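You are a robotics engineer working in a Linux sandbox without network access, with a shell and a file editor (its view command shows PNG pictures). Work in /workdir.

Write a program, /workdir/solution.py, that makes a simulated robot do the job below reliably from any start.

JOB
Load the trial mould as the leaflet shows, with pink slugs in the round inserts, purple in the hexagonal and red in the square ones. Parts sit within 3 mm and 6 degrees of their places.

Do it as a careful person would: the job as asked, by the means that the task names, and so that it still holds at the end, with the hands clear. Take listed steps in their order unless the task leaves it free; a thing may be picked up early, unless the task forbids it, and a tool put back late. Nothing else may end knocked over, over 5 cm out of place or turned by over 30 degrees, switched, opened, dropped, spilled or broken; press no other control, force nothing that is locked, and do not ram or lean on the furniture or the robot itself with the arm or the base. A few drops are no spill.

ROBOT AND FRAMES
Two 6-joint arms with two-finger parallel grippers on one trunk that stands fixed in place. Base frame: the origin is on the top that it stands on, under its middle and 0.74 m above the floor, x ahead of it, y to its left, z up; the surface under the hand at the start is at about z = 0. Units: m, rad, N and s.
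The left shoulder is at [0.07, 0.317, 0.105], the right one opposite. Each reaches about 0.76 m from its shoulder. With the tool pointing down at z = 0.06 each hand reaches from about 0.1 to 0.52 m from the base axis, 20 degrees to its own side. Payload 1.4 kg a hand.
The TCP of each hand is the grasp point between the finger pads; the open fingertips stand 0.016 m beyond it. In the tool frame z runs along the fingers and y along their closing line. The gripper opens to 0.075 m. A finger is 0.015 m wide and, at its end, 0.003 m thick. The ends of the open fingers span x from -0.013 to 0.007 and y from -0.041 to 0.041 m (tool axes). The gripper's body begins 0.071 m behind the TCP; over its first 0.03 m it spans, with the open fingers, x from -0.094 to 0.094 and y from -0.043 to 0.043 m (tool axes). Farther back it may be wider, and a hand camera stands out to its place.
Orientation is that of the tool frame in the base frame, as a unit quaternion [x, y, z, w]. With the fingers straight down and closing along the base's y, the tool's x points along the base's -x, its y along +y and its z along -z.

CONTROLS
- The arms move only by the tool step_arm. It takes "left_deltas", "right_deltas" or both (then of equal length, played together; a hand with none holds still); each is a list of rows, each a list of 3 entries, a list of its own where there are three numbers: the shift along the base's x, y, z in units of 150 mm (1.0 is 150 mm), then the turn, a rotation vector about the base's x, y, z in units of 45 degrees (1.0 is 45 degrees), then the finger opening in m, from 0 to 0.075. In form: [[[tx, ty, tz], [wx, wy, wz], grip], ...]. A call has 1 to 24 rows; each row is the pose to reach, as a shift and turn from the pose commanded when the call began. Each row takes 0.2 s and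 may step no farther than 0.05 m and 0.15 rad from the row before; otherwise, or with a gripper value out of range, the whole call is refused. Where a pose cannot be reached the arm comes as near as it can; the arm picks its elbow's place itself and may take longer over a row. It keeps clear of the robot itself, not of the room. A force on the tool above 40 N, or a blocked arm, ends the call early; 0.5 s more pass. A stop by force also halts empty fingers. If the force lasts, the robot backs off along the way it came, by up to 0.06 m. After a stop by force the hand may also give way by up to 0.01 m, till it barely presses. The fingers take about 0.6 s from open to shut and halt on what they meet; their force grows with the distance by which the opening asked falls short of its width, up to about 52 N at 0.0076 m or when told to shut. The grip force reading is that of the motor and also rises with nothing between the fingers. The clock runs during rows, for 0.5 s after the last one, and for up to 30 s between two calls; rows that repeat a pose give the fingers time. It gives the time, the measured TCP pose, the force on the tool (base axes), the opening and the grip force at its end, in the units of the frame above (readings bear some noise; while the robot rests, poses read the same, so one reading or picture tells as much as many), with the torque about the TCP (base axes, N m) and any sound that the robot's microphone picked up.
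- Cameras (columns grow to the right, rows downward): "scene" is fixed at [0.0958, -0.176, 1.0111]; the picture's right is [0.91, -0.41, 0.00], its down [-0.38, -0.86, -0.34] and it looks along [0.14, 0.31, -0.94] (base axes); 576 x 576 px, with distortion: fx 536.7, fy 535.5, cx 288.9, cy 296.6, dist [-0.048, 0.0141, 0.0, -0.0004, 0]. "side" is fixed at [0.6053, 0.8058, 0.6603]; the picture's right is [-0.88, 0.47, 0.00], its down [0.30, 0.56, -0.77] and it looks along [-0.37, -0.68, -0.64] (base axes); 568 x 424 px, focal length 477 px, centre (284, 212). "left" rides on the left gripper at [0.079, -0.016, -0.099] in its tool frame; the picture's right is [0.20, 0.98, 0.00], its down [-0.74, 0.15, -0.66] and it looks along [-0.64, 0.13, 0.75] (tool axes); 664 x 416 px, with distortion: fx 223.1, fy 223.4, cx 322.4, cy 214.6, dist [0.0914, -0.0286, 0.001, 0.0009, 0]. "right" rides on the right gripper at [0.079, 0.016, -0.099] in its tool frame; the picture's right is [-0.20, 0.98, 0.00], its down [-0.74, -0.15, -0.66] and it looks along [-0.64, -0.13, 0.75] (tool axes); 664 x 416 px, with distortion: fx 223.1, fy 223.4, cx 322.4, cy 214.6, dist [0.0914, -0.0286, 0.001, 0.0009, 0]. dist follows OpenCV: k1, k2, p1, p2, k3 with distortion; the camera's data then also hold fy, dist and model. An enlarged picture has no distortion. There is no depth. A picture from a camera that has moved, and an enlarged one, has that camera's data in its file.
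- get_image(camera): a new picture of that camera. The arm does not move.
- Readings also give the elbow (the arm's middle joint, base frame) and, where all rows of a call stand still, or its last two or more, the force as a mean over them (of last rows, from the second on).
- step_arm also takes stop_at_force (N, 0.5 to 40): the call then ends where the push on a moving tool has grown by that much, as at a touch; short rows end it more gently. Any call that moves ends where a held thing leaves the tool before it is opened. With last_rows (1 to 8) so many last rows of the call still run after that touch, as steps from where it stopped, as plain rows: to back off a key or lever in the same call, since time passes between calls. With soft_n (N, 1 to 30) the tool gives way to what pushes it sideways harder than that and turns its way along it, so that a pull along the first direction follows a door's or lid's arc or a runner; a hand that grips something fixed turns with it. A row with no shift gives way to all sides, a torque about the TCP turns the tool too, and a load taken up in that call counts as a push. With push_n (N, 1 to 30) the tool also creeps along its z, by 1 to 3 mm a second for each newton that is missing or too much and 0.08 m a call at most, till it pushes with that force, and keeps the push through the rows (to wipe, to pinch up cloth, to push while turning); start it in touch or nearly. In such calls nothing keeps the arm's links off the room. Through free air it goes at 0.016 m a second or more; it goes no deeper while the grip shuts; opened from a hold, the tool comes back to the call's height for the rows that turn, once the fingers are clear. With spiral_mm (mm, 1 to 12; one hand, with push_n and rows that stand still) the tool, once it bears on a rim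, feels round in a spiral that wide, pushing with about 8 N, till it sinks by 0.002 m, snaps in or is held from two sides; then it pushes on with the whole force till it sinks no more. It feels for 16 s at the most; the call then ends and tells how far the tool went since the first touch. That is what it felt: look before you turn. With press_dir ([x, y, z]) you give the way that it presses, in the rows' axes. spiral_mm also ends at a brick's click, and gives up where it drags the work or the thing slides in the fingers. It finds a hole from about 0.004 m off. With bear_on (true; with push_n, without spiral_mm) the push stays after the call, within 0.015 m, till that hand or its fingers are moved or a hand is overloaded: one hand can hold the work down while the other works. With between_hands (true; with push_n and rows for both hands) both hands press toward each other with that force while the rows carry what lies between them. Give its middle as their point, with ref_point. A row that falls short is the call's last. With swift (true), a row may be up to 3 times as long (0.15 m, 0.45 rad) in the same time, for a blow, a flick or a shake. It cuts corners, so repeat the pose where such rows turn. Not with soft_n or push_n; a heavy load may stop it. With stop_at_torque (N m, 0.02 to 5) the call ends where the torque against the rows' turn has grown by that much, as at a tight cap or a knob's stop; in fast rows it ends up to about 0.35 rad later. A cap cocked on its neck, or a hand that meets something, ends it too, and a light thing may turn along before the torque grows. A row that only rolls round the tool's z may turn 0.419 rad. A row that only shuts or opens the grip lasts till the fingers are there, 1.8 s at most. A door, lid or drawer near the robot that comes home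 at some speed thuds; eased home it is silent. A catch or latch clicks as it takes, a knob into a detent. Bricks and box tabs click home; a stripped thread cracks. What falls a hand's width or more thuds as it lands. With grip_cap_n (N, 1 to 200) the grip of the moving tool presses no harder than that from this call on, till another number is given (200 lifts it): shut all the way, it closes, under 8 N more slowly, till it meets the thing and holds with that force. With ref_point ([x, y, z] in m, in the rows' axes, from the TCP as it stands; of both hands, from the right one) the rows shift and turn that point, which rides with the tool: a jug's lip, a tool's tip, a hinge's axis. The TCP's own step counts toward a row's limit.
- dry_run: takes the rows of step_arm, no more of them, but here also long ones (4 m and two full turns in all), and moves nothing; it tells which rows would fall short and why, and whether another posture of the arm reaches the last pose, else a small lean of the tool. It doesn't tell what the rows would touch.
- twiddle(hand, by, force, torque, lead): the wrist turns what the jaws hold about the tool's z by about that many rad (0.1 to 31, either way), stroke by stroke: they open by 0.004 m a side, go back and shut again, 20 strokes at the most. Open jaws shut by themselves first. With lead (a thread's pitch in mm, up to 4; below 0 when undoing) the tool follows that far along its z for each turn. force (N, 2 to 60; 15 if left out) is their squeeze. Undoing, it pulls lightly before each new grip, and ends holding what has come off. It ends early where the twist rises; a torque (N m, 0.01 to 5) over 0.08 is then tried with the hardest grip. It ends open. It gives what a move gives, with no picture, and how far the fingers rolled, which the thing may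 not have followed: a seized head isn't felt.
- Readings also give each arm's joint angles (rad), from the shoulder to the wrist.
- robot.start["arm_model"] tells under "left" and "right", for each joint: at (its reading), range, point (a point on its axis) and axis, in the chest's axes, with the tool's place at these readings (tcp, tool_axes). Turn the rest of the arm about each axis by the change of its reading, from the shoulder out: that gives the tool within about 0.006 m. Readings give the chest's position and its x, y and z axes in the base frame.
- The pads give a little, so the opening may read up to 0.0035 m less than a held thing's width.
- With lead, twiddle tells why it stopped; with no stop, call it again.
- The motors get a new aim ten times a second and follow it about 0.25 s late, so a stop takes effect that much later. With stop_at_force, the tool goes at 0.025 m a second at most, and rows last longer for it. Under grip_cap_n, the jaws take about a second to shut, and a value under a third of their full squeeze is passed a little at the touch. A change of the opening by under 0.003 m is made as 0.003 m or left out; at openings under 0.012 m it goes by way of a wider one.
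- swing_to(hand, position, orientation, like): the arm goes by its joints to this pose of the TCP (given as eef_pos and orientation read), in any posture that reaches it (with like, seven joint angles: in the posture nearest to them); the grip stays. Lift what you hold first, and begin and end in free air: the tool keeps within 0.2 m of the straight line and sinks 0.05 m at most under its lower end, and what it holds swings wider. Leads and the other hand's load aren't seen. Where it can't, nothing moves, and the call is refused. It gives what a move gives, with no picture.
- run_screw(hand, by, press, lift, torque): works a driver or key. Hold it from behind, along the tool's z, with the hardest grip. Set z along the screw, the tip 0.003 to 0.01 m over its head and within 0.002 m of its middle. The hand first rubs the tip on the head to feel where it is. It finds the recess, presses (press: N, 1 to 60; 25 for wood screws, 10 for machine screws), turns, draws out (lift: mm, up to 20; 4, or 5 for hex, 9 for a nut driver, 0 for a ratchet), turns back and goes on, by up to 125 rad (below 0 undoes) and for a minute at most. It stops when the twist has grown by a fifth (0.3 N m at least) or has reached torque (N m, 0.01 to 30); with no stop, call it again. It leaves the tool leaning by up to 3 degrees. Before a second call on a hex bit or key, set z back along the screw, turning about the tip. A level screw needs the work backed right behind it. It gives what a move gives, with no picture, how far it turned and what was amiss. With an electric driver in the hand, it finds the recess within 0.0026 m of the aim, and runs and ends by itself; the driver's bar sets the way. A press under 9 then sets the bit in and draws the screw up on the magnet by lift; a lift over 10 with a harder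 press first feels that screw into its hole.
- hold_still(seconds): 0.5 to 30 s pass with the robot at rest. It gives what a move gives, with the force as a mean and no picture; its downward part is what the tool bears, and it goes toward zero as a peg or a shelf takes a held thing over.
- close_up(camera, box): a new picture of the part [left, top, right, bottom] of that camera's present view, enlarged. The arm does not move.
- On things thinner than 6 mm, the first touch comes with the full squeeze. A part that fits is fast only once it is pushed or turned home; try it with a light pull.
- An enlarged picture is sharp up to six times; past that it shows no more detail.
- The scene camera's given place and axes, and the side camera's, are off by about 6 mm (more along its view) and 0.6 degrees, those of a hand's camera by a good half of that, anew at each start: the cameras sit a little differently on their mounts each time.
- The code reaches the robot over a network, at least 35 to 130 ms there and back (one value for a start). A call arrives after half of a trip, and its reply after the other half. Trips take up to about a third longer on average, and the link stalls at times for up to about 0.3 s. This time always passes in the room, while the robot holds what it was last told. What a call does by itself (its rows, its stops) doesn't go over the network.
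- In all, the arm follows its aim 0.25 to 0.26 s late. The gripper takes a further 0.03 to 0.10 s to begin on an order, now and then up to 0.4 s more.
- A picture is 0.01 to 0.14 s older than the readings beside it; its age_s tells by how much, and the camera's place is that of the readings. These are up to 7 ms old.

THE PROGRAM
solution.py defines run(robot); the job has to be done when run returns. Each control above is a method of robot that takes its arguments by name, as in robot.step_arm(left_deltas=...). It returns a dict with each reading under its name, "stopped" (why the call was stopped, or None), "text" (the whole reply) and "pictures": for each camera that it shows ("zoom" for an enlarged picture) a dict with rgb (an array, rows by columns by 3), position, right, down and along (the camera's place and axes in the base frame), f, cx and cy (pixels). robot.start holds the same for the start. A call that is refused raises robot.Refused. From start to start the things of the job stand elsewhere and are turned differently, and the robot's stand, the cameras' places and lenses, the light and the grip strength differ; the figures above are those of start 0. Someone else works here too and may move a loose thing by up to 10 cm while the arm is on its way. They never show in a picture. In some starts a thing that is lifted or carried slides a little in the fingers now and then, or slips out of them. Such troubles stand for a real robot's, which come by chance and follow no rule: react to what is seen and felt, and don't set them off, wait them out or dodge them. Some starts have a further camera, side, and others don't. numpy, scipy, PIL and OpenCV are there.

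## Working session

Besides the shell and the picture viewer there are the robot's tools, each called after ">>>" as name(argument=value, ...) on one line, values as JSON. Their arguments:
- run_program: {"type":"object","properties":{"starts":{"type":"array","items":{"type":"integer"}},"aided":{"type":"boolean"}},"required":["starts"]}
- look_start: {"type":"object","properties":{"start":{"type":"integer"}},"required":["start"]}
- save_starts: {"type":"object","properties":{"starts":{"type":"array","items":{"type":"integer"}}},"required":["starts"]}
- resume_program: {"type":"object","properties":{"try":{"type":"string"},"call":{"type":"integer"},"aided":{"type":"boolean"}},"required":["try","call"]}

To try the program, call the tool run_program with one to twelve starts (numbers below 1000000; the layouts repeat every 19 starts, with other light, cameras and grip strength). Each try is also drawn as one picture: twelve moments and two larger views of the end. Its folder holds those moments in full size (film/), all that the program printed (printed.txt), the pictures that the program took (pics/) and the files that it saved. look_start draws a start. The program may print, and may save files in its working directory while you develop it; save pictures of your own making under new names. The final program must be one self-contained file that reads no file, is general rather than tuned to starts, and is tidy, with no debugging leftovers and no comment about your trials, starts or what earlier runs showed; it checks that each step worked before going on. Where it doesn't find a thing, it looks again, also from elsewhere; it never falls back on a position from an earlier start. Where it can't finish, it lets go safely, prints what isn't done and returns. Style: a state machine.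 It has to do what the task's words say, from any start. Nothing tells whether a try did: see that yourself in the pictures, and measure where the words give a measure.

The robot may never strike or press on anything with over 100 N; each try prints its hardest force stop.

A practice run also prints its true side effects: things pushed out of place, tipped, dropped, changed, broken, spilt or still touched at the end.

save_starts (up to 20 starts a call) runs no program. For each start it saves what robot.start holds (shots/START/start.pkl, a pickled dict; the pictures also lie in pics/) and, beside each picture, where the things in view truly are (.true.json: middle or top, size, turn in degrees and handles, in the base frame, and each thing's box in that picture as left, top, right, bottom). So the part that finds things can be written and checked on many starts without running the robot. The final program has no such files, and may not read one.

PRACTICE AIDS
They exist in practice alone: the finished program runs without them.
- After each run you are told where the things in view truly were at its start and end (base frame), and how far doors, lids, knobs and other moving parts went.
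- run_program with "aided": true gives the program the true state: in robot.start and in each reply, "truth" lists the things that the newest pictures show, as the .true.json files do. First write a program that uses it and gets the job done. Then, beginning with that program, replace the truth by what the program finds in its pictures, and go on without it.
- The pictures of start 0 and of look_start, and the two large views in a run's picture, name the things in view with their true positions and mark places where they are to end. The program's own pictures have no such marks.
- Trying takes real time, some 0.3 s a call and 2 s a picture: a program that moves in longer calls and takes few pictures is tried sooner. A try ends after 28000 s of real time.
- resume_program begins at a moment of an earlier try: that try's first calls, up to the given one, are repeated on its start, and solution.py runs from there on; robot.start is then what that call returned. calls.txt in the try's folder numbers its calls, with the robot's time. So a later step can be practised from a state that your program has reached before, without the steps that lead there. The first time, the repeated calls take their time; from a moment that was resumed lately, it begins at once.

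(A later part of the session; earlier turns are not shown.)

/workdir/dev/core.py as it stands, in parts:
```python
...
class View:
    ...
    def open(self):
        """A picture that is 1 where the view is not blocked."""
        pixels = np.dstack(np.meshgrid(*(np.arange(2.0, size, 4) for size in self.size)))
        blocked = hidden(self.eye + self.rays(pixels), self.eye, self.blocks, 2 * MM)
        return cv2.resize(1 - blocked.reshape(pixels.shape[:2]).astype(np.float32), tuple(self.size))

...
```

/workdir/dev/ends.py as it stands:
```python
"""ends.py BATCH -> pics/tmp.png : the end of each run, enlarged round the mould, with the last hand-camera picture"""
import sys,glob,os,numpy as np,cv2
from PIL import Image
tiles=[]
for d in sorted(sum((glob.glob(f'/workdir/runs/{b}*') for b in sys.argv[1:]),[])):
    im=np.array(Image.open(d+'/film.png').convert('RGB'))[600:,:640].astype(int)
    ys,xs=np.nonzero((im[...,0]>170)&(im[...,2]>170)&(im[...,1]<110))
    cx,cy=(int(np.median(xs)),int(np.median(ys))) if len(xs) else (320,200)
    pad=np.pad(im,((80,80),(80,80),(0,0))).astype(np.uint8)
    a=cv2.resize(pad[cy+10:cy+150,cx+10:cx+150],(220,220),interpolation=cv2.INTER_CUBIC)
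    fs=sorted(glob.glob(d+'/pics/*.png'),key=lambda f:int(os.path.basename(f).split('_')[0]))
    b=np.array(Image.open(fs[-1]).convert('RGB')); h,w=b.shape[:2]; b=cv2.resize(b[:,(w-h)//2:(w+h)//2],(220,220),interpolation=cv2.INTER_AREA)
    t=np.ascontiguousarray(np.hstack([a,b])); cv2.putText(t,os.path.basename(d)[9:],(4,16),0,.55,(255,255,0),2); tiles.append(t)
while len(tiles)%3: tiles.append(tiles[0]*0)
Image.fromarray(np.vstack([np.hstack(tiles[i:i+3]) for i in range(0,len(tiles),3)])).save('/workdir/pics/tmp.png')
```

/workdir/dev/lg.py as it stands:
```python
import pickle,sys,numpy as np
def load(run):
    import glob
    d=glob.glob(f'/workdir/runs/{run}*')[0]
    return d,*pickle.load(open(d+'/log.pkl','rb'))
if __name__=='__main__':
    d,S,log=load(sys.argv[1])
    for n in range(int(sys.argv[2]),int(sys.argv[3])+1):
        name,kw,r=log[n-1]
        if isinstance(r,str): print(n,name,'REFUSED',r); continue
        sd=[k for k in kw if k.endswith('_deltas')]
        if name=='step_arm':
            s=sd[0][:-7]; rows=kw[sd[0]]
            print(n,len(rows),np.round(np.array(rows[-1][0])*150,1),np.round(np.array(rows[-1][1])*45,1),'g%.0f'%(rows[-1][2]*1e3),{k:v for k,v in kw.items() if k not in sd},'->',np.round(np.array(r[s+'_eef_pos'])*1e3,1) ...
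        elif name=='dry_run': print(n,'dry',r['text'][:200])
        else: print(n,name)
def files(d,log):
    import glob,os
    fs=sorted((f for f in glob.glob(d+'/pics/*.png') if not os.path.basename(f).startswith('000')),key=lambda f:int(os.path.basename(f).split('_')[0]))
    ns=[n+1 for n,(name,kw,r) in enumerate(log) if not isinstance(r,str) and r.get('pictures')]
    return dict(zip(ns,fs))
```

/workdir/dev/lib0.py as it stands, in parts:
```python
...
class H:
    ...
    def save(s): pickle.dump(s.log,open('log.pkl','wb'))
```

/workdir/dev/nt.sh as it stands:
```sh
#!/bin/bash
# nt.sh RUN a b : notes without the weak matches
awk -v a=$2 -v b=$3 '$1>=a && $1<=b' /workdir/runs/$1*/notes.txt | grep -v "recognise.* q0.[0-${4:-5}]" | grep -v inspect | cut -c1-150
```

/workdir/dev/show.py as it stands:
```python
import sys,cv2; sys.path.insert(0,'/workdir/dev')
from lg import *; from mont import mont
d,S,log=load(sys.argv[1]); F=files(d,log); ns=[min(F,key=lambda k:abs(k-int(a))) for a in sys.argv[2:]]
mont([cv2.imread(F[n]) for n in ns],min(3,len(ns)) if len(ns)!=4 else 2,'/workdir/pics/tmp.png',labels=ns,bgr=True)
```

>>> run_program(starts=[1029,1105,1174,1041,1091,1003,1187,1013,1100,1171,1197,1048])

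```text
start 1029: the program ran to its end; ended at 825 s after 742 calls; force stops 0; side effects: none; picture: runs/043_start1029/film.png
truly, at the start (base frame, m): mould base middle [0.213, -0.347, 0.014], turned -77.0 degrees; round insert middle [0.113, -0.199, 0.014], turned -78.0 degrees; silicone slug middle [0.158, -0.634, 0.015], turned -101.0 degrees; hexagonal insert middle [0.12, -0.056, 0.014], turned -76.0 degrees; round insert middle [0.182, -0.124, 0.014], turned -128.0 degrees; silicone slug middle [0.217, -0.591, 0.015], turned -101.0 degrees; silicone slug middle [0.179, -0.528, 0.015], turned -101.0 degrees; square insert middle [0.339, -0.115, 0.014], turned -56.0 degrees; silicone slug middle [0.207, -0.644, 0.015], turned -101.0 degrees; square insert middle [0.25, -0.107, 0.014], turned -123.0 degrees; silicone slug middle [0.168, -0.581, 0.015], turned -101.0 degrees; guide pin middle [0.448, -0.028, 0.041], turned -100.0 degrees; hexagonal insert middle [0.32, -0.201, 0.014], turned -94.0 degrees; guide pin middle [0.439, -0.075, 0.041], turned -100.0 degrees; guide pin middle [0.431, -0.123, 0.041], turned -100.0 degrees; guide pin middle [0.422, -0.17, 0.041], turned -100.0 degrees
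truly, at the end (base frame, m): mould base middle [0.213, -0.347, 0.014], turned -77.0 degrees; round insert middle [0.175, -0.305, 0.028], turned -143.0 degrees; silicone slug middle [0.229, -0.293, 0.041], turned -45.0 degrees; hexagonal insert middle [0.186, -0.354, 0.028], turned 163.0 degrees; round insert middle [0.229, -0.293, 0.028], turned 156.0 degrees; silicone slug middle [0.241, -0.342, 0.041], turned -59.0 degrees; silicone slug middle [0.186, -0.355, 0.041], turned -107.0 degrees; square insert middle [0.253, -0.389, 0.028], turned -77.0 degrees; silicone slug middle [0.252, -0.39, 0.041], turned -74.0 degrees; square insert middle [0.197, -0.403, 0.028], turned 103.0 degrees; silicone slug middle [0.197, -0.404, 0.041], turned -92.0 degrees; guide pin middle [0.242, -0.252, 0.041], turned -132.0 degrees; hexagonal insert middle [0.241, -0.341, 0.028], turned -136.0 degrees; guide pin middle [0.282, -0.42, 0.041], turned -125.0 degrees; guide pin middle [0.184, -0.443, 0.041], turned 150.0 degrees; guide pin middle [0.145, -0.275, 0.041], turned 107.0 degrees
742 calls, 1606 s, 1 remarks
287 ! PICK: the hexagonal insert has left the fingers

start 1105: the program ran to its end; ended at 802 s after 742 calls; force stops 0; side effects: none; picture: runs/043_start1105/film.png
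truly, at the start (base frame, m): mould base middle [0.213, -0.347, 0.014], turned -77.0 degrees; round insert middle [0.113, -0.199, 0.014], turned -78.0 degrees; silicone slug middle [0.158, -0.634, 0.015], turned -101.0 degrees; hexagonal insert middle [0.12, -0.056, 0.014], turned -76.0 degrees; round insert middle [0.182, -0.124, 0.014], turned -128.0 degrees; silicone slug middle [0.217, -0.591, 0.015], turned -101.0 degrees; silicone slug middle [0.179, -0.528, 0.015], turned -101.0 degrees; square insert middle [0.339, -0.115, 0.014], turned -56.0 degrees; silicone slug middle [0.207, -0.644, 0.015], turned -101.0 degrees; square insert middle [0.25, -0.107, 0.014], turned -123.0 degrees; silicone slug middle [0.168, -0.581, 0.015], turned -101.0 degrees; guide pin middle [0.448, -0.028, 0.041], turned -100.0 degrees; hexagonal insert middle [0.32, -0.201, 0.014], turned -94.0 degrees; guide pin middle [0.439, -0.075, 0.041], turned -100.0 degrees; guide pin middle [0.431, -0.123, 0.041], turned -100.0 degrees; guide pin middle [0.422, -0.17, 0.041], turned -100.0 degrees
truly, at the end (base frame, m): mould base middle [0.213, -0.347, 0.014], turned -77.0 degrees; round insert middle [0.175, -0.305, 0.028], turned -138.0 degrees; silicone slug middle [0.229, -0.292, 0.041], turned -57.0 degrees; hexagonal insert middle [0.186, -0.354, 0.028], turned 103.0 degrees; round insert middle [0.229, -0.292, 0.028], turned 138.0 degrees; silicone slug middle [0.241, -0.341, 0.041], turned -59.0 degrees; silicone slug middle [0.185, -0.354, 0.041], turned -105.0 degrees; square insert middle [0.252, -0.39, 0.028], turned -77.0 degrees; silicone slug middle [0.251, -0.39, 0.041], turned -71.0 degrees; square insert middle [0.198, -0.403, 0.028], turned 103.0 degrees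; silicone slug middle [0.197, -0.403, 0.041], turned -98.0 degrees; guide pin middle [0.282, -0.42, 0.041], turned -109.0 degrees; hexagonal insert middle [0.241, -0.341, 0.028], turned -77.0 degrees; guide pin middle [0.242, -0.252, 0.041], turned -132.0 degrees; guide pin middle [0.185, -0.443, 0.041], turned -135.0 degrees; guide pin middle [0.145, -0.275, 0.041], turned -159.0 degrees
742 calls, 1537 s, 2 remarks
519 ! ALIGN: the mould is not where it was
660 ! PICK: the lid has left the fingers

start 1174: the program ran to its end; ended at 868 s after 721 calls; force stops 0; side effects: none; picture: runs/043_start1174/film.png
truly, at the start (base frame, m): mould base middle [0.281, 0.412, 0.014], turned -78.0 degrees; round insert middle [0.154, 0.511, 0.014], turned -89.0 degrees; silicone slug middle [0.156, 0.122, 0.015], turned -88.0 degrees; hexagonal insert middle [0.335, 0.711, 0.014], turned -64.0 degrees; round insert middle [0.308, 0.65, 0.014], turned -116.0 degrees; silicone slug middle [0.205, 0.178, 0.015], turned -88.0 degrees; silicone slug middle [0.153, 0.23, 0.015], turned -88.0 degrees; square insert middle [0.371, 0.655, 0.014], turned -93.0 degrees; silicone slug middle [0.206, 0.124, 0.015], turned -88.0 degrees; square insert middle [0.176, 0.61, 0.014], turned -100.0 degrees; silicone slug middle [0.155, 0.176, 0.015], turned -88.0 degrees; guide pin middle [0.486, 0.709, 0.041], turned -103.0 degrees; hexagonal insert middle [0.313, 0.562, 0.014], turned -91.0 degrees; guide pin middle [0.475, 0.662, 0.041], turned -103.0 degrees; guide pin middle [0.463, 0.615, 0.041], turned -103.0 degrees; guide pin middle [0.452, 0.568, 0.041], turned -103.0 degrees
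truly, at the end (base frame, m): mould base middle [0.281, 0.412, 0.014], turned -78.0 degrees; round insert middle [0.299, 0.467, 0.028], turned -111.0 degrees; silicone slug middle [0.245, 0.456, 0.041], turned 13.0 degrees; hexagonal insert middle [0.309, 0.417, 0.028], turned -138.0 degrees; round insert middle [0.244, 0.456, 0.028], turned -158.0 degrees; silicone slug middle [0.308, 0.416, 0.041], turned -30.0 degrees; silicone slug middle [0.254, 0.406, 0.041], turned -48.0 degrees; square insert middle [0.319, 0.369, 0.028], turned -168.0 degrees; silicone slug middle [0.319, 0.367, 0.041], turned -32.0 degrees; square insert middle [0.264, 0.357, 0.028], turned -168.0 degrees; silicone slug middle [0.264, 0.356, 0.041], turned -52.0 degrees; guide pin middle [0.348, 0.338, 0.041], turned -92.0 degrees; hexagonal insert middle [0.254, 0.406, 0.028], turned -138.0 degrees; guide pin middle [0.313, 0.506, 0.041], turned -107.0 degrees; guide pin middle [0.215, 0.486, 0.041], turned -105.0 degrees; guide pin middle [0.25, 0.318, 0.041], turned -84.0 degrees
721 calls, 1590 s, 1 remarks
255 ! CARRY: the square insert has left the fingers

start 1041: the program ran to its end; ended at 744 s after 660 calls; force stops 0; side effects: none; picture: runs/043_start1041/film.png
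truly, at the start (base frame, m): mould base middle [0.281, 0.412, 0.014], turned -78.0 degrees; round insert middle [0.154, 0.511, 0.014], turned -89.0 degrees; silicone slug middle [0.156, 0.122, 0.015], turned -88.0 degrees; hexagonal insert middle [0.335, 0.711, 0.014], turned -64.0 degrees; round insert middle [0.308, 0.65, 0.014], turned -116.0 degrees; silicone slug middle [0.205, 0.178, 0.015], turned -88.0 degrees; silicone slug middle [0.153, 0.23, 0.015], turned -88.0 degrees; square insert middle [0.371, 0.655, 0.014], turned -93.0 degrees; silicone slug middle [0.206, 0.124, 0.015], turned -88.0 degrees; square insert middle [0.176, 0.61, 0.014], turned -100.0 degrees; silicone slug middle [0.155, 0.176, 0.015], turned -88.0 degrees; guide pin middle [0.486, 0.709, 0.041], turned -103.0 degrees; hexagonal insert middle [0.313, 0.562, 0.014], turned -91.0 degrees; guide pin middle [0.475, 0.662, 0.041], turned -103.0 degrees; guide pin middle [0.463, 0.615, 0.041], turned -103.0 degrees; guide pin middle [0.452, 0.568, 0.041], turned -103.0 degrees
truly, at the end (base frame, m): mould base middle [0.281, 0.412, 0.014], turned -78.0 degrees; round insert middle [0.298, 0.466, 0.028], turned -113.0 degrees; hexagonal insert middle [0.309, 0.418, 0.028], turned -138.0 degrees; round insert middle [0.244, 0.455, 0.028], turned -149.0 degrees; silicone slug middle [0.308, 0.418, 0.041], turned -33.0 degrees; silicone slug middle [0.255, 0.405, 0.041], turned -46.0 degrees; square insert middle [0.319, 0.368, 0.028], turned -168.0 degrees; silicone slug middle [0.319, 0.368, 0.041], turned -30.0 degrees; square insert middle [0.264, 0.357, 0.028], turned -168.0 degrees; silicone slug middle [0.264, 0.356, 0.041], turned -64.0 degrees; guide pin middle [0.215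, 0.486, 0.041], turned -101.0 degrees; hexagonal insert middle [0.254, 0.406, 0.028], turned -138.0 degrees; guide pin middle [0.348, 0.338, 0.041], turned -167.0 degrees; guide pin middle [0.313, 0.506, 0.041], turned -95.0 degrees; guide pin middle [0.25, 0.317, 0.041], turned -101.0 degrees; silicone slug middle [0.298, 0.466, 0.041], turned -62.0 degrees
660 calls, 1466 s, 1 remarks
166 ! PICK: the hexagonal insert is not where it was

start 1091: the program ran to its end; ended at 700 s after 635 calls; force stops 0; side effects: none; picture: runs/043_start1091/film.png
truly, at the start (base frame, m): mould base middle [0.238, 0.362, 0.014], turned -93.0 degrees; round insert middle [0.259, 0.567, 0.014], turned -78.0 degrees; silicone slug middle [0.12, 0.041, 0.015], turned -83.0 degrees; hexagonal insert middle [0.075, 0.637, 0.014], turned -42.0 degrees; round insert middle [0.289, 0.689, 0.014], turned -79.0 degrees; silicone slug middle [0.163, 0.1, 0.015], turned -83.0 degrees; silicone slug middle [0.107, 0.148, 0.015], turned -83.0 degrees; square insert middle [0.148, 0.499, 0.014], turned -87.0 degrees; silicone slug middle [0.17, 0.047, 0.015], turned -83.0 degrees; square insert middle [0.072, 0.495, 0.014], turned -122.0 degrees; silicone slug middle [0.113, 0.094, 0.015], turned -83.0 degrees; guide pin middle [0.448, 0.631, 0.041], turned -101.0 degrees; hexagonal insert middle [0.295, 0.512, 0.014], turned -102.0 degrees; guide pin middle [0.439, 0.584, 0.041], turned -101.0 degrees; guide pin middle [0.43, 0.537, 0.041], turned -101.0 degrees; guide pin middle [0.421, 0.49, 0.041], turned -101.0 degrees
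truly, at the end (base frame, m): mould base middle [0.238, 0.362, 0.014], turned -93.0 degrees; round insert middle [0.213, 0.414, 0.028], turned -71.0 degrees; silicone slug middle [0.268, 0.41, 0.041], turned 20.0 degrees; hexagonal insert middle [0.266, 0.36, 0.028], turned -153.0 degrees; round insert middle [0.269, 0.41, 0.028], turned -116.0 degrees; silicone slug middle [0.266, 0.36, 0.041], turned -11.0 degrees; silicone slug middle [0.209, 0.364, 0.041], turned 94.0 degrees; silicone slug middle [0.264, 0.31, 0.041], turned -25.0 degrees; square insert middle [0.207, 0.314, 0.028], turned -94.0 degrees; silicone slug middle [0.208, 0.314, 0.041], turned 32.0 degrees; guide pin middle [0.283, 0.273, 0.041], turned -102.0 degrees; hexagonal insert middle [0.21, 0.364, 0.028], turned -93.0 degrees; guide pin middle [0.293, 0.445, 0.041], turned -100.0 degrees; guide pin middle [0.193, 0.451, 0.041], turned -88.0 degrees; guide pin middle [0.183, 0.279, 0.041], turned -101.0 degrees; silicone slug middle [0.213, 0.414, 0.041], turned -12.0 degrees
635 calls, 1343 s, 0 remarks

start 1003: the program ran to its end; ended at 747 s after 680 calls; force stops 0; side effects: none; picture: runs/043_start1003/film.png
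truly, at the start (base frame, m): mould base middle [0.281, 0.412, 0.014], turned -78.0 degrees; round insert middle [0.154, 0.511, 0.014], turned -89.0 degrees; silicone slug middle [0.156, 0.122, 0.015], turned -88.0 degrees; hexagonal insert middle [0.335, 0.711, 0.014], turned -64.0 degrees; round insert middle [0.308, 0.65, 0.014], turned -116.0 degrees; silicone slug middle [0.205, 0.178, 0.015], turned -88.0 degrees; silicone slug middle [0.153, 0.23, 0.015], turned -88.0 degrees; square insert middle [0.371, 0.655, 0.014], turned -93.0 degrees; silicone slug middle [0.206, 0.124, 0.015], turned -88.0 degrees; square insert middle [0.176, 0.61, 0.014], turned -100.0 degrees; silicone slug middle [0.155, 0.176, 0.015], turned -88.0 degrees; guide pin middle [0.486, 0.709, 0.041], turned -103.0 degrees; hexagonal insert middle [0.313, 0.562, 0.014], turned -91.0 degrees; guide pin middle [0.475, 0.662, 0.041], turned -103.0 degrees; guide pin middle [0.463, 0.615, 0.041], turned -103.0 degrees; guide pin middle [0.452, 0.568, 0.041], turned -103.0 degrees
truly, at the end (base frame, m): mould base middle [0.281, 0.412, 0.014], turned -78.0 degrees; round insert middle [0.299, 0.466, 0.028], turned -130.0 degrees; silicone slug middle [0.244, 0.455, 0.041], turned 11.0 degrees; hexagonal insert middle [0.309, 0.417, 0.028], turned -79.0 degrees; round insert middle [0.244, 0.455, 0.028], turned -154.0 degrees; silicone slug middle [0.309, 0.418, 0.041], turned -33.0 degrees; silicone slug middle [0.254, 0.406, 0.041], turned -61.0 degrees; square insert middle [0.319, 0.368, 0.028], turned -168.0 degrees; silicone slug middle [0.319, 0.368, 0.041], turned -30.0 degrees; square insert middle [0.264, 0.357, 0.028], turned -168.0 degrees; silicone slug middle [0.265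, 0.357, 0.041], turned -62.0 degrees; guide pin middle [0.215, 0.486, 0.041], turned -96.0 degrees; hexagonal insert middle [0.254, 0.406, 0.028], turned -138.0 degrees; guide pin middle [0.348, 0.338, 0.041], turned -128.0 degrees; guide pin middle [0.313, 0.506, 0.041], turned -93.0 degrees; guide pin middle [0.25, 0.318, 0.041], turned -105.0 degrees
680 calls, 1415 s, 2 remarks
146 ! PICK: the hexagonal insert is not where it was
549 ! PICK: the guide pin has left the fingers

start 1187: the program ran to its end; ended at 663 s after 634 calls; force stops 0; side effects: none; picture: runs/043_start1187/film.png
truly, at the start (base frame, m): mould base middle [0.222, -0.339, 0.014], turned -103.0 degrees; round insert middle [0.195, -0.184, 0.014], turned -113.0 degrees; silicone slug middle [0.166, -0.654, 0.015], turned -77.0 degrees; hexagonal insert middle [0.151, -0.045, 0.014], turned -90.0 degrees; round insert middle [0.334, -0.012, 0.014], turned -64.0 degrees; silicone slug middle [0.202, -0.59, 0.015], turned -77.0 degrees; silicone slug middle [0.141, -0.548, 0.015], turned -77.0 degrees; square insert middle [0.339, -0.212, 0.014], turned -99.0 degrees; silicone slug middle [0.215, -0.642, 0.015], turned -77.0 degrees; square insert middle [0.32, -0.118, 0.014], turned -96.0 degrees; silicone slug middle [0.154, -0.601, 0.015], turned -77.0 degrees; guide pin middle [0.458, -0.095, 0.041], turned -96.0 degrees; hexagonal insert middle [0.28, -0.191, 0.014], turned -87.0 degrees; guide pin middle [0.453, -0.142, 0.041], turned -96.0 degrees; guide pin middle [0.447, -0.19, 0.041], turned -96.0 degrees; guide pin middle [0.442, -0.238, 0.041], turned -96.0 degrees
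truly, at the end (base frame, m): mould base middle [0.222, -0.339, 0.014], turned -103.0 degrees; round insert middle [0.205, -0.284, 0.028], turned -156.0 degrees; silicone slug middle [0.259, -0.297, 0.041], turned -1.0 degrees; hexagonal insert middle [0.249, -0.345, 0.028], turned -163.0 degrees; round insert middle [0.26, -0.296, 0.028], turned -100.0 degrees; silicone slug middle [0.249, -0.345, 0.041], turned -33.0 degrees; silicone slug middle [0.194, -0.333, 0.041], turned -43.0 degrees; square insert middle [0.183, -0.382, 0.028], turned 167.0 degrees; silicone slug middle [0.238, -0.395, 0.041], turned -47.0 degrees; square insert middle [0.238, -0.394, 0.028], turned -103.0 degrees; silicone slug middle [0.183, -0.382, 0.041], turned -64.0 degrees; guide pin middle [0.289, -0.266, 0.041], turned -113.0 degrees; hexagonal insert middle [0.195, -0.333, 0.028], turned -43.0 degrees; guide pin middle [0.252, -0.434, 0.041], turned -140.0 degrees; guide pin middle [0.192, -0.244, 0.041], turned -126.0 degrees; guide pin middle [0.154, -0.412, 0.041], turned 162.0 degrees
634 calls, 1293 s, 0 remarks

start 1013: the program ran to its end; ended at 829 s after 703 calls; force stops 0; side effects: none; picture: runs/043_start1013/film.png
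truly, at the start (base frame, m): mould base middle [0.23, -0.365, 0.014], turned -91.0 degrees; round insert middle [0.197, -0.141, 0.014], turned -100.0 degrees; silicone slug middle [0.167, -0.644, 0.015], turned -115.0 degrees; hexagonal insert middle [0.067, -0.105, 0.014], turned -103.0 degrees; round insert middle [0.263, -0.056, 0.014], turned -104.0 degrees; silicone slug middle [0.235, -0.616, 0.015], turned -115.0 degrees; silicone slug middle [0.212, -0.546, 0.015], turned -115.0 degrees; square insert middle [0.305, -0.129, 0.014], turned -52.0 degrees; silicone slug middle [0.212, -0.665, 0.015], turned -115.0 degrees; square insert middle [0.123, -0.098, 0.014], turned -124.0 degrees; silicone slug middle [0.189, -0.595, 0.015], turned -115.0 degrees; guide pin middle [0.442, -0.009, 0.041], turned -101.0 degrees; hexagonal insert middle [0.401, -0.32, 0.014], turned -61.0 degrees; guide pin middle [0.433, -0.056, 0.041], turned -101.0 degrees; guide pin middle [0.424, -0.103, 0.041], turned -101.0 degrees; guide pin middle [0.415, -0.15, 0.041], turned -101.0 degrees
truly, at the end (base frame, m): mould base middle [0.23, -0.365, 0.014], turned -91.0 degrees; round insert middle [0.203, -0.315, 0.028], turned 170.0 degrees; silicone slug middle [0.26, -0.316, 0.041], turned -44.0 degrees; hexagonal insert middle [0.202, -0.365, 0.028], turned 89.0 degrees; round insert middle [0.259, -0.316, 0.028], turned -156.0 degrees; silicone slug middle [0.258, -0.366, 0.041], turned -72.0 degrees; silicone slug middle [0.203, -0.365, 0.041], turned -117.0 degrees; square insert middle [0.257, -0.416, 0.028], turned -91.0 degrees; silicone slug middle [0.257, -0.415, 0.041], turned -84.0 degrees; square insert middle [0.201, -0.415, 0.028], turned 179.0 degrees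; silicone slug middle [0.201, -0.415, 0.041], turned -108.0 degrees; guide pin middle [0.278, -0.452, 0.041], turned -31.0 degrees; hexagonal insert middle [0.257, -0.366, 0.028], turned -31.0 degrees; guide pin middle [0.281, -0.28, 0.041], turned 173.0 degrees; guide pin middle [0.178, -0.451, 0.041], turned 79.0 degrees; guide pin middle [0.181, -0.279, 0.041], turned -85.0 degrees
703 calls, 1509 s, 2 remarks
265 ! CARRY: the square insert has left the fingers
526 ! PICK: the guide pin has left the fingers

start 1100: the program ran to its end; ended at 763 s after 714 calls; force stops 0; side effects: none; picture: runs/043_start1100/film.png
truly, at the start (base frame, m): mould base middle [0.264, -0.281, 0.014], turned -86.0 degrees; round insert middle [0.142, -0.189, 0.014], turned -107.0 degrees; silicone slug middle [0.2, -0.592, 0.015], turned -65.0 degrees; hexagonal insert middle [0.145, -0.016, 0.014], turned -79.0 degrees; round insert middle [0.231, -0.111, 0.014], turned -58.0 degrees; silicone slug middle [0.223, -0.522, 0.015], turned -65.0 degrees; silicone slug middle [0.155, -0.494, 0.015], turned -65.0 degrees; square insert middle [0.363, -0.064, 0.014], turned -92.0 degrees; silicone slug middle [0.246, -0.571, 0.015], turned -65.0 degrees; square insert middle [0.307, -0.053, 0.014], turned -127.0 degrees; silicone slug middle [0.178, -0.543, 0.015], turned -65.0 degrees; guide pin middle [0.501, -0.032, 0.041], turned -90.0 degrees; hexagonal insert middle [0.292, -0.114, 0.014], turned -62.0 degrees; guide pin middle [0.501, -0.08, 0.041], turned -90.0 degrees; guide pin middle [0.501, -0.128, 0.041], turned -90.0 degrees; guide pin middle [0.501, -0.176, 0.041], turned -90.0 degrees
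truly, at the end (base frame, m): mould base middle [0.264, -0.281, 0.014], turned -86.0 degrees; round insert middle [0.233, -0.232, 0.028], turned -107.0 degrees; silicone slug middle [0.289, -0.228, 0.041], turned 13.0 degrees; hexagonal insert middle [0.236, -0.282, 0.028], turned -86.0 degrees; round insert middle [0.289, -0.229, 0.028], turned -84.0 degrees; silicone slug middle [0.292, -0.278, 0.041], turned 1.0 degrees; silicone slug middle [0.236, -0.282, 0.041], turned -19.0 degrees; square insert middle [0.295, -0.328, 0.028], turned -86.0 degrees; silicone slug middle [0.296, -0.328, 0.041], turned -19.0 degrees; square insert middle [0.24, -0.333, 0.028], turned 94.0 degrees; silicone slug middle [0.24, -0.331, 0.041], turned -31.0 degrees; guide pin middle [0.32, -0.363, 0.041], turned -70.0 degrees; hexagonal insert middle [0.292, -0.278, 0.028], turned -86.0 degrees; guide pin middle [0.308, -0.191, 0.041], turned -110.0 degrees; guide pin middle [0.208, -0.198, 0.041], turned -107.0 degrees; guide pin middle [0.22, -0.37, 0.041], turned -65.0 degrees
714 calls, 1448 s, 0 remarks

start 1171: the program ran to its end; ended at 661 s after 565 calls; force stops 0; side effects: none; picture: runs/043_start1171/film.png
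truly, at the start (base frame, m): mould base middle [0.228, -0.36, 0.014], turned -96.0 degrees; round insert middle [0.164, -0.194, 0.014], turned -72.0 degrees; silicone slug middle [0.175, -0.654, 0.015], turned -96.0 degrees; hexagonal insert middle [0.182, -0.099, 0.014], turned -56.0 degrees; round insert middle [0.272, -0.068, 0.014], turned -77.0 degrees; silicone slug middle [0.231, -0.606, 0.015], turned -96.0 degrees; silicone slug middle [0.187, -0.546, 0.015], turned -96.0 degrees; square insert middle [0.291, -0.125, 0.014], turned -95.0 degrees; silicone slug middle [0.224, -0.659, 0.015], turned -96.0 degrees; square insert middle [0.081, -0.151, 0.014], turned -127.0 degrees; silicone slug middle [0.181, -0.6, 0.015], turned -96.0 degrees; guide pin middle [0.435, -0.017, 0.041], turned -102.0 degrees; hexagonal insert middle [0.356, -0.292, 0.014], turned -63.0 degrees; guide pin middle [0.425, -0.064, 0.041], turned -102.0 degrees; guide pin middle [0.414, -0.111, 0.041], turned -102.0 degrees; guide pin middle [0.404, -0.158, 0.041], turned -102.0 degrees
truly, at the end (base frame, m): mould base middle [0.228, -0.36, 0.014], turned -96.0 degrees; round insert middle [0.205, -0.308, 0.028], turned -114.0 degrees; silicone slug middle [0.261, -0.314, 0.041], turned -29.0 degrees; hexagonal insert middle [0.2, -0.357, 0.028], turned -156.0 degrees; round insert middle [0.261, -0.314, 0.028], turned -124.0 degrees; silicone slug middle [0.255, -0.364, 0.041], turned -59.0 degrees; silicone slug middle [0.199, -0.357, 0.041], turned -90.0 degrees; square insert middle [0.25, -0.413, 0.028], turned -96.0 degrees; silicone slug middle [0.25, -0.413, 0.041], turned -74.0 degrees; square insert middle [0.195, -0.407, 0.028], turned 174.0 degrees; silicone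 slug middle [0.194, -0.407, 0.041], turned -89.0 degrees; guide pin middle [0.287, -0.28, 0.041], turned -132.0 degrees; hexagonal insert middle [0.256, -0.364, 0.028], turned -97.0 degrees; guide pin middle [0.268, -0.451, 0.041], turned -168.0 degrees; guide pin middle [0.169, -0.44, 0.041], turned 145.0 degrees; guide pin middle [0.188, -0.269, 0.041], turned -166.0 degrees
565 calls, 1238 s, 0 remarks

start 1197: the program ran to its end; ended at 800 s after 722 calls; force stops 0; side effects: none; picture: runs/043_start1197/film.png
truly, at the start (base frame, m): mould base middle [0.304, 0.218, 0.014], turned -87.0 degrees; round insert middle [0.139, 0.253, 0.014], turned -104.0 degrees; silicone slug middle [0.205, -0.109, 0.015], turned -121.0 degrees; hexagonal insert middle [0.283, 0.517, 0.014], turned -56.0 degrees; round insert middle [0.22, 0.415, 0.014], turned -70.0 degrees; silicone slug middle [0.276, -0.089, 0.015], turned -121.0 degrees; silicone slug middle [0.261, -0.016, 0.015], turned -121.0 degrees; square insert middle [0.324, 0.446, 0.014], turned -72.0 degrees; silicone slug middle [0.248, -0.135, 0.015], turned -121.0 degrees; square insert middle [0.176, 0.347, 0.014], turned -82.0 degrees; silicone slug middle [0.233, -0.062, 0.015], turned -121.0 degrees; guide pin middle [0.462, 0.448, 0.041], turned -92.0 degrees; hexagonal insert middle [0.198, 0.229, 0.014], turned -120.0 degrees; guide pin middle [0.46, 0.4, 0.041], turned -92.0 degrees; guide pin middle [0.458, 0.352, 0.041], turned -92.0 degrees; guide pin middle [0.456, 0.304, 0.041], turned -92.0 degrees
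truly, at the end (base frame, m): mould base middle [0.304, 0.218, 0.014], turned -87.0 degrees; round insert middle [0.33, 0.269, 0.028], turned 143.0 degrees; silicone slug middle [0.275, 0.266, 0.041], turned -63.0 degrees; hexagonal insert middle [0.333, 0.22, 0.028], turned -87.0 degrees; round insert middle [0.274, 0.267, 0.028], turned -106.0 degrees; silicone slug middle [0.332, 0.219, 0.041], turned -79.0 degrees; silicone slug middle [0.276, 0.216, 0.041], turned -102.0 degrees; square insert middle [0.335, 0.17, 0.028], turned -87.0 degrees; silicone slug middle [0.279, 0.166, 0.041], turned -85.0 degrees; square insert middle [0.279, 0.167, 0.028], turned -88.0 degrees; silicone slug middle [0.335, 0.17, 0.041], turned -90.0 degrees; guide pin middle [0.259, 0.13, 0.041], turned -137.0 degrees; hexagonal insert middle [0.276, 0.217, 0.028], turned -147.0 degrees; guide pin middle [0.35, 0.307, 0.041], turned -110.0 degrees; guide pin middle [0.359, 0.135, 0.041], turned -111.0 degrees; guide pin middle [0.25, 0.301, 0.041], turned -16.0 degrees
722 calls, 1513 s, 2 remarks
271 ! PICK: the square insert is not where it was
646 ! CARRY: the lid has left the fingers

start 1048: the program ran to its end; ended at 825 s after 758 calls; force stops 0; side effects: none; picture: runs/043_start1048/film.png
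truly, at the start (base frame, m): mould base middle [0.213, -0.347, 0.014], turned -77.0 degrees; round insert middle [0.113, -0.199, 0.014], turned -78.0 degrees; silicone slug middle [0.158, -0.634, 0.015], turned -101.0 degrees; hexagonal insert middle [0.12, -0.056, 0.014], turned -76.0 degrees; round insert middle [0.182, -0.124, 0.014], turned -128.0 degrees; silicone slug middle [0.217, -0.591, 0.015], turned -101.0 degrees; silicone slug middle [0.179, -0.528, 0.015], turned -101.0 degrees; square insert middle [0.339, -0.115, 0.014], turned -56.0 degrees; silicone slug middle [0.207, -0.644, 0.015], turned -101.0 degrees; square insert middle [0.25, -0.107, 0.014], turned -123.0 degrees; silicone slug middle [0.168, -0.581, 0.015], turned -101.0 degrees; guide pin middle [0.448, -0.028, 0.041], turned -100.0 degrees; hexagonal insert middle [0.32, -0.201, 0.014], turned -94.0 degrees; guide pin middle [0.439, -0.075, 0.041], turned -100.0 degrees; guide pin middle [0.431, -0.123, 0.041], turned -100.0 degrees; guide pin middle [0.422, -0.17, 0.041], turned -100.0 degrees
truly, at the end (base frame, m): mould base middle [0.213, -0.347, 0.014], turned -77.0 degrees; round insert middle [0.175, -0.305, 0.028], turned -142.0 degrees; silicone slug middle [0.228, -0.292, 0.041], turned -41.0 degrees; hexagonal insert middle [0.186, -0.353, 0.028], turned 163.0 degrees; round insert middle [0.229, -0.292, 0.028], turned 157.0 degrees; silicone slug middle [0.241, -0.341, 0.041], turned -61.0 degrees; silicone slug middle [0.186, -0.353, 0.041], turned -103.0 degrees; square insert middle [0.253, -0.389, 0.028], turned -77.0 degrees; silicone slug middle [0.252, -0.389, 0.041], turned -76.0 degrees; square insert middle [0.198, -0.403, 0.028], turned 104.0 degrees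; silicone slug middle [0.197, -0.402, 0.041], turned -103.0 degrees; guide pin middle [0.242, -0.252, 0.041], turned -136.0 degrees; hexagonal insert middle [0.24, -0.341, 0.028], turned 163.0 degrees; guide pin middle [0.282, -0.42, 0.041], turned -130.0 degrees; guide pin middle [0.185, -0.442, 0.041], turned 144.0 degrees; guide pin middle [0.145, -0.275, 0.041], turned -51.0 degrees
758 calls, 1530 s, 3 remarks
184 ! CARRY: the square insert has left the fingers
217 ! PICK: the hexagonal insert is not where it was
634 ! ALIGN: the mould is not where it was
```

```bash
cd /workdir && python dev/ends.py 043; bash dev/nt.sh 043_start1105 505 545 | cut -c1-130; echo ....; bash dev/nt.sh 043_start1048 622 660 | cut -c1-130
```

```text
505  plan seatings (0, 0) 45.0 44.9294
505 PICK guide pin t=1094
507  pick guide pin q0.86 s0.71 c0.97 at(462 -36 16.4|0.5) d(1.3 -1.2 2.6|0.4 -1.4)
509  pick guide pin q0.85 s0.70 c0.96 at(463 -36 16.8|0.6) d(0.2 -0.7 0.4|0.1 1.1)
512  grip guide pin 0.017
513 CARRY guide pin t=1110
514  hold guide pin q0.84 s0.77 c0.00 at(462 -37 74.3|0.7) d(0.5 0.1 -13.2|0.5 -5.9)
517 ALIGN guide pin t=1122
519  hold guide pin q0.86 s0.60 c0.00 at(289 -424 91.8|0.9) d(0.0 0.3 0.0|0.4 -0.4)
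519  sight mould q0.76 s0.02 c0.00 at(224 -355 0.6|0.2) d(1.6 -1.7 0.6|0.2 0.0)
519 ! ALIGN: the mould is not where it was
519 RECOVER guide pin t=1125
519 REVIEW  t=1125
522  sight mould q0.65 s0.66 c0.00 at(222 -353 0.4|0.2) d(-0.4 0.4 0.4|0.2 0.0)
538  sight mould q0.66 s0.79 c0.00 at(222 -354 0.4|0.3) d(-0.1 -0.6 -0.0|0.1 0.1)
545  sight mould q0.71 s0.60 c0.00 at(223 -354 0.2|0.4) d(0.3 0.0 -0.2|0.1 -0.4)
....
624  grip guide pin 0.0171
625 CARRY guide pin t=1357
626  hold guide pin q0.85 s0.52 c0.00 at(440 -178 144.2|179.2) d(0.7 -1.4 -0.0|0.1 0.0)
629 ALIGN guide pin t=1364
631  hold guide pin q0.88 s0.52 c0.00 at(157 -283 147.7|176.5) d(-0.1 0.1 0.2|0.0 0.0)
631  sight mould q0.63 s0.54 c0.00 at(223 -353 -0.8|0.4) d(-2.0 2.3 -0.8|0.4 -0.1)
631  miss 18.216
634  hold guide pin q0.80 s0.52 c0.00 at(153 -282 89.0|179.4) d(0.1 -0.1 -0.1|0.1 -0.0)
634  sight mould q0.50 s0.30 c0.00 at(223 -352 -0.6|0.6) d(0.3 0.7 -0.6|0.6 0.2)
634 ! ALIGN: the mould is not where it was
634 RECOVER guide pin t=1374
635 REVIEW  t=1377
638  sight mould q0.66 s0.75 c0.00 at(224 -354 -0.1|0.3) d(1.2 -0.9 -0.1|0.3 -0.1)
655  sight mould q0.63 s0.79 c0.00 at(224 -354 0.2|0.2) d(0.3 -0.1 0.3|0.1 0.5)
```

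View /workdir/pics/tmp.png

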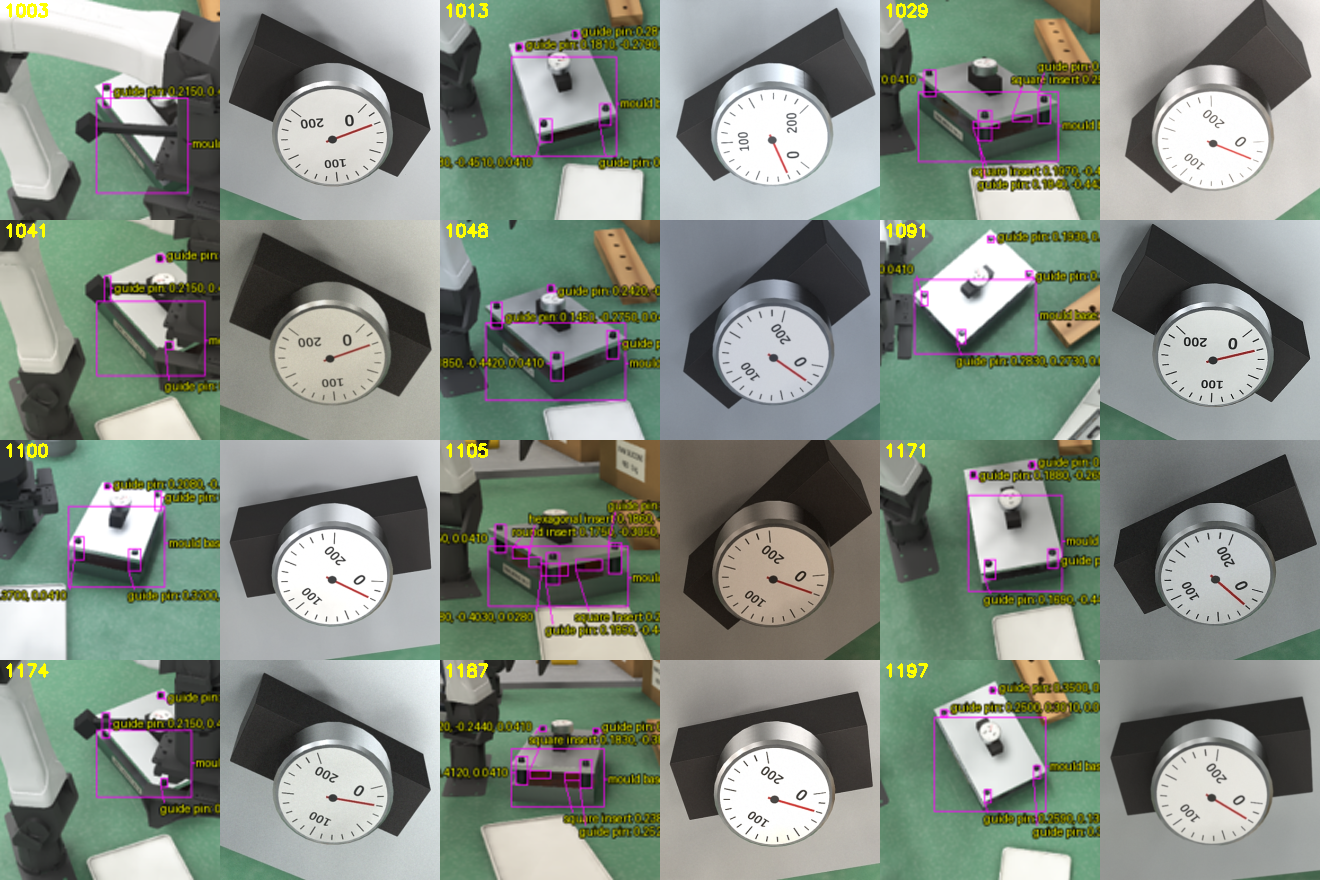

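```bash
cd /workdir && python dev/show.py 043_start1048 633 634 631; cp pics/tmp.png pics/tmp_a.png; python dev/show.py 043_start1105 518 519 514; python - <<'E'
from PIL import Image
a,b=Image.open('pics/tmp_a.png'),Image.open('pics/tmp.png')
c=Image.new('RGB',(a.width,a.height+b.height)); c.paste(a,(0,0)); c.paste(b,(0,a.height)); c.resize((c.width*3//4,c.height*3//4)).save('pics/tmp.png')
E
grep -H "sight" runs/0[2-4]*/notes.txt | awk '{q=substr($5,2)+0; s=substr($6,2)+0; if (q<0.53 || s<0.05) print substr($1,6,16),$2,$4,$5,$6,$11,$12,$13}' | head -60; bash dev/nt.sh 043_start1105 545 580 | grep -v inspect | cut -c1-130
```

```text
020_start202/not sight q0.68 s0.87 c0.00 0.7 -0.9|0.1 0.0)
020_start202/not sight q0.70 s0.87 c0.00 0.0 0.8|0.2 0.2)
020_start202/not sight q0.71 s0.89 c0.00 -1.1 -0.1|0.1 0.0)
020_start202/not sight q0.70 s0.87 c0.00 0.8 -0.4|0.2 -0.0)
020_start202/not sight q0.70 s0.89 c0.00 -0.8 0.3|0.2 0.1)
020_start202/not sight q0.71 s0.87 c0.00 0.9 -0.2|0.3 -0.2)
020_start202/not sight q0.70 s0.89 c0.00 -0.7 0.0|0.2 0.1)
020_start202/not sight q0.70 s0.87 c0.00 0.8 -0.5|0.2 -0.0)
020_start202/not sight q0.70 s0.89 c0.00 -0.6 0.2|0.1 0.0)
020_start202/not sight q0.70 s0.87 c0.00 0.2 -0.3|0.2 -0.3)
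020_start202/not sight q0.70 s0.89 c0.00 -0.6 0.0|0.2 0.3)
020_start202/not sight q0.70 s0.87 c0.00 1.1 -0.4|0.2 -0.0)
020_start202/not sight q0.70 s0.89 c0.00 -1.1 0.1|0.2 0.0)
020_start202/not sight q0.70 s0.87 c0.00 0.8 -0.1|0.2 -0.0)
020_start202/not sight q0.69 s0.89 c0.00 -0.7 -0.2|0.1 0.0)
020_start202/not sight q0.71 s0.87 c0.00 0.9 -0.6|0.3 -0.1)
020_start202/not sight q0.71 s0.89 c0.00 -0.6 -0.0|0.2 0.1)
020_start202/not sight q0.70 s0.87 c0.00 0.5 -0.5|0.4 0.2)
020_start202/not sight q0.71 s0.89 c0.00 -0.9 0.0|0.1 -0.1)
020_start202/not sight q0.71 s0.87 c0.00 0.8 -0.7|0.2 -0.3)
020_start202/not sight q0.70 s0.89 c0.00 -0.6 0.5|0.2 0.2)
020_start202/not sight q0.71 s0.87 c0.00 1.5 -0.4|0.3 0.1)
020_start202/not sight q0.70 s0.89 c0.00 -1.3 0.2|0.3 -0.0)
021_start201/not sight q0.67 s0.86 c0.00 0.5 -0.5|0.4 0.0)
021_start201/not sight q0.71 s0.85 c0.00 -0.4 0.4|0.2 0.0)
021_start201/not sight q0.69 s0.88 c0.00 0.2 -0.2|0.3 0.0)
022_start132/not sight q0.77 s0.66 c0.00 0.3 0.2|0.1 0.1)
022_start132/not sight q0.76 s0.62 c0.00 -0.1 0.3|0.2 -0.0)
022_start132/not sight q0.77 s0.59 c0.00 0.5 0.4|0.2 0.1)
022_start132/not sight q0.79 s0.55 c0.00 -0.6 0.2|0.2 -0.1)
022_start132/not sight q0.77 s0.61 c0.00 -0.0 0.2|0.0 0.0)
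022_start132/not sight q0.76 s0.68 c0.00 0.2 0.2|0.1 -0.1)
022_start132/not sight q0.75 s0.62 c0.00 -0.9 0.3|0.1 -0.2)
022_start132/not sight q0.74 s0.59 c0.00 0.5 0.3|0.2 0.3)
022_start132/not sight q0.74 s0.61 c0.00 -0.3 -0.0|0.0 0.0)
022_start132/not sight q0.73 s0.85 c0.00 0.6 -0.1|0.2 -0.2)
022_start132/not sight q0.74 s0.86 c0.00 -0.8 0.2|0.2 0.2)
022_start132/not sight q0.74 s0.80 c0.00 0.9 -0.2|0.5 -0.4)
022_start132/not sight q0.76 s0.74 c0.00 -0.9 0.1|0.1 0.3)
022_start132/not sight q0.79 s0.75 c0.00 -0.6 -0.2|0.0 -0.2)
022_start132/not sight q0.80 s0.75 c0.00 0.7 -0.3|0.1 0.2)
022_start132/not sight q0.69 s0.64 c0.00 0.9 -0.1|0.2 -0.1)
022_start132/not sight q0.69 s0.59 c0.00 -0.0 -0.1|0.2 -0.1)
022_start132/not sight q0.69 s0.60 c0.00 0.5 0.1|0.2 0.2)
022_start132/not sight q0.72 s0.56 c0.00 -1.5 0.2|0.1 -0.2)
022_start132/not sight q0.70 s0.55 c0.00 0.7 -0.0|0.2 0.0)
022_start132/not sight q0.71 s0.80 c0.00 -0.1 0.3|0.1 -0.1)
022_start132/not sight q0.69 s0.75 c0.00 0.8 0.1|0.2 0.1)
022_start132/not sight q0.57 s0.76 c0.00 -1.1 0.2|0.6 -0.2)
022_start132/not sight q0.68 s0.74 c0.00 0.8 0.2|0.1 0.1)
022_start132/not sight q0.67 s0.74 c0.00 -0.5 -0.0|0.3 -0.1)
022_start132/not sight q0.68 s0.70 c0.00 -0.4 -0.2|0.2 0.0)
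022_start132/not sight q0.67 s0.72 c0.00 0.4 -0.1|0.1 -0.0)
022_start132/not sight q0.68 s0.66 c0.00 -0.1 -0.0|0.1 -0.0)
022_start132/not sight q0.64 s0.72 c0.00 0.0 0.0|0.1 0.0)
022_start132/not sight q0.63 s0.67 c0.00 0.7 0.2|0.1 0.4)
022_start132/not sight q0.70 s0.22 c0.00 -0.9 1.1|0.4 -0.6)
022_start132/not sight q0.67 s0.28 c0.00 0.0 0.2|0.5 0.1)
022_start132/not sight q0.66 s0.67 c0.00 1.2 -0.0|0.0 0.3)
022_start132/not sight q0.64 s0.65 c0.00 -0.1 0.4|0.1 0.1)
545  sight mould q0.71 s0.60 c0.00 at(223 -354 0.2|0.4) d(0.3 0.0 -0.2|0.1 -0.4)
546 CARRY guide pin t=1166
547  hold guide pin q0.88 s0.78 c0.00 at(243 -339 100.5|44.8) d(0.0 0.0 0.1|0.4 -1.3)
549 ALIGN guide pin t=1172
551  hold guide pin q0.92 s0.61 c0.00 at(288 -425 89.6|1.3) d(-0.1 0.2 0.1|0.2 0.1)
551  sight mould q0.75 s0.03 c0.00 at(224 -356 0.6|0.3) d(1.3 -2.1 0.6|0.3 0.3)
551  miss 17.654
554  hold guide pin q0.92 s0.62 c0.00 at(292 -427 34.3|0.3) d(0.1 -0.0 -0.1|0.1 -0.5)
554  sight mould q0.71 s0.14 c0.00 at(224 -355 0.1|0.4) d(0.4 0.6 0.1|0.4 0.1)
554  miss 0.5657
554 INSERT guide pin t=1182
555  left 0.9993 0.9007 -1.0
557 CHECK guide pin t=1188
558  check guide pin q0.93 s0.66 c0.00 at(292 -427 13.7|0.3) d(-0.6 0.6 0.9|0.2 -0.2)
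558 CHOOSE  t=1189
560  plan seatings (0, 0) 45.0 44.8379
560 PICK guide pin t=1191
562  pick guide pin q0.78 s0.71 c0.96 at(454 -83 15.5|0.8) d(-1.2 -5.0 0.6|0.5 -0.0)
564  pick guide pin q0.80 s0.70 c0.95 at(454 -84 15.4|0.5) d(-0.4 -1.0 -0.1|0.5 1.5)
568  grip guide pin 0.0173
569 CARRY guide pin t=1206
570  hold guide pin q0.83 s0.62 c0.00 at(453 -85 87.0|0.1) d(-0.2 -1.2 0.7|0.8 -0.3)
572 ALIGN guide pin t=1214
574  hold guide pin q0.87 s0.47 c0.00 at(254 -259 91.3|0.4) d(0.2 0.0 -0.0|0.1 0.1)
574  sight mould q0.71 s0.63 c0.00 at(223 -354 1.3|0.4) d(-1.3 1.9 1.3|0.4 -0.6)
574  miss 17.1528
577  hold guide pin q0.90 s0.47 c0.00 at(252 -260 32.9|0.7) d(-0.0 0.0 0.0|0.1 -0.1)
577  sight mould q0.72 s0.68 c0.00 at(223 -353 1.0|0.4) d(0.0 0.6 1.0|0.4 0.1)
577  miss 1.7488
578 INSERT guide pin t=1226
579  left 0.6076 0.3943 -1.0
```

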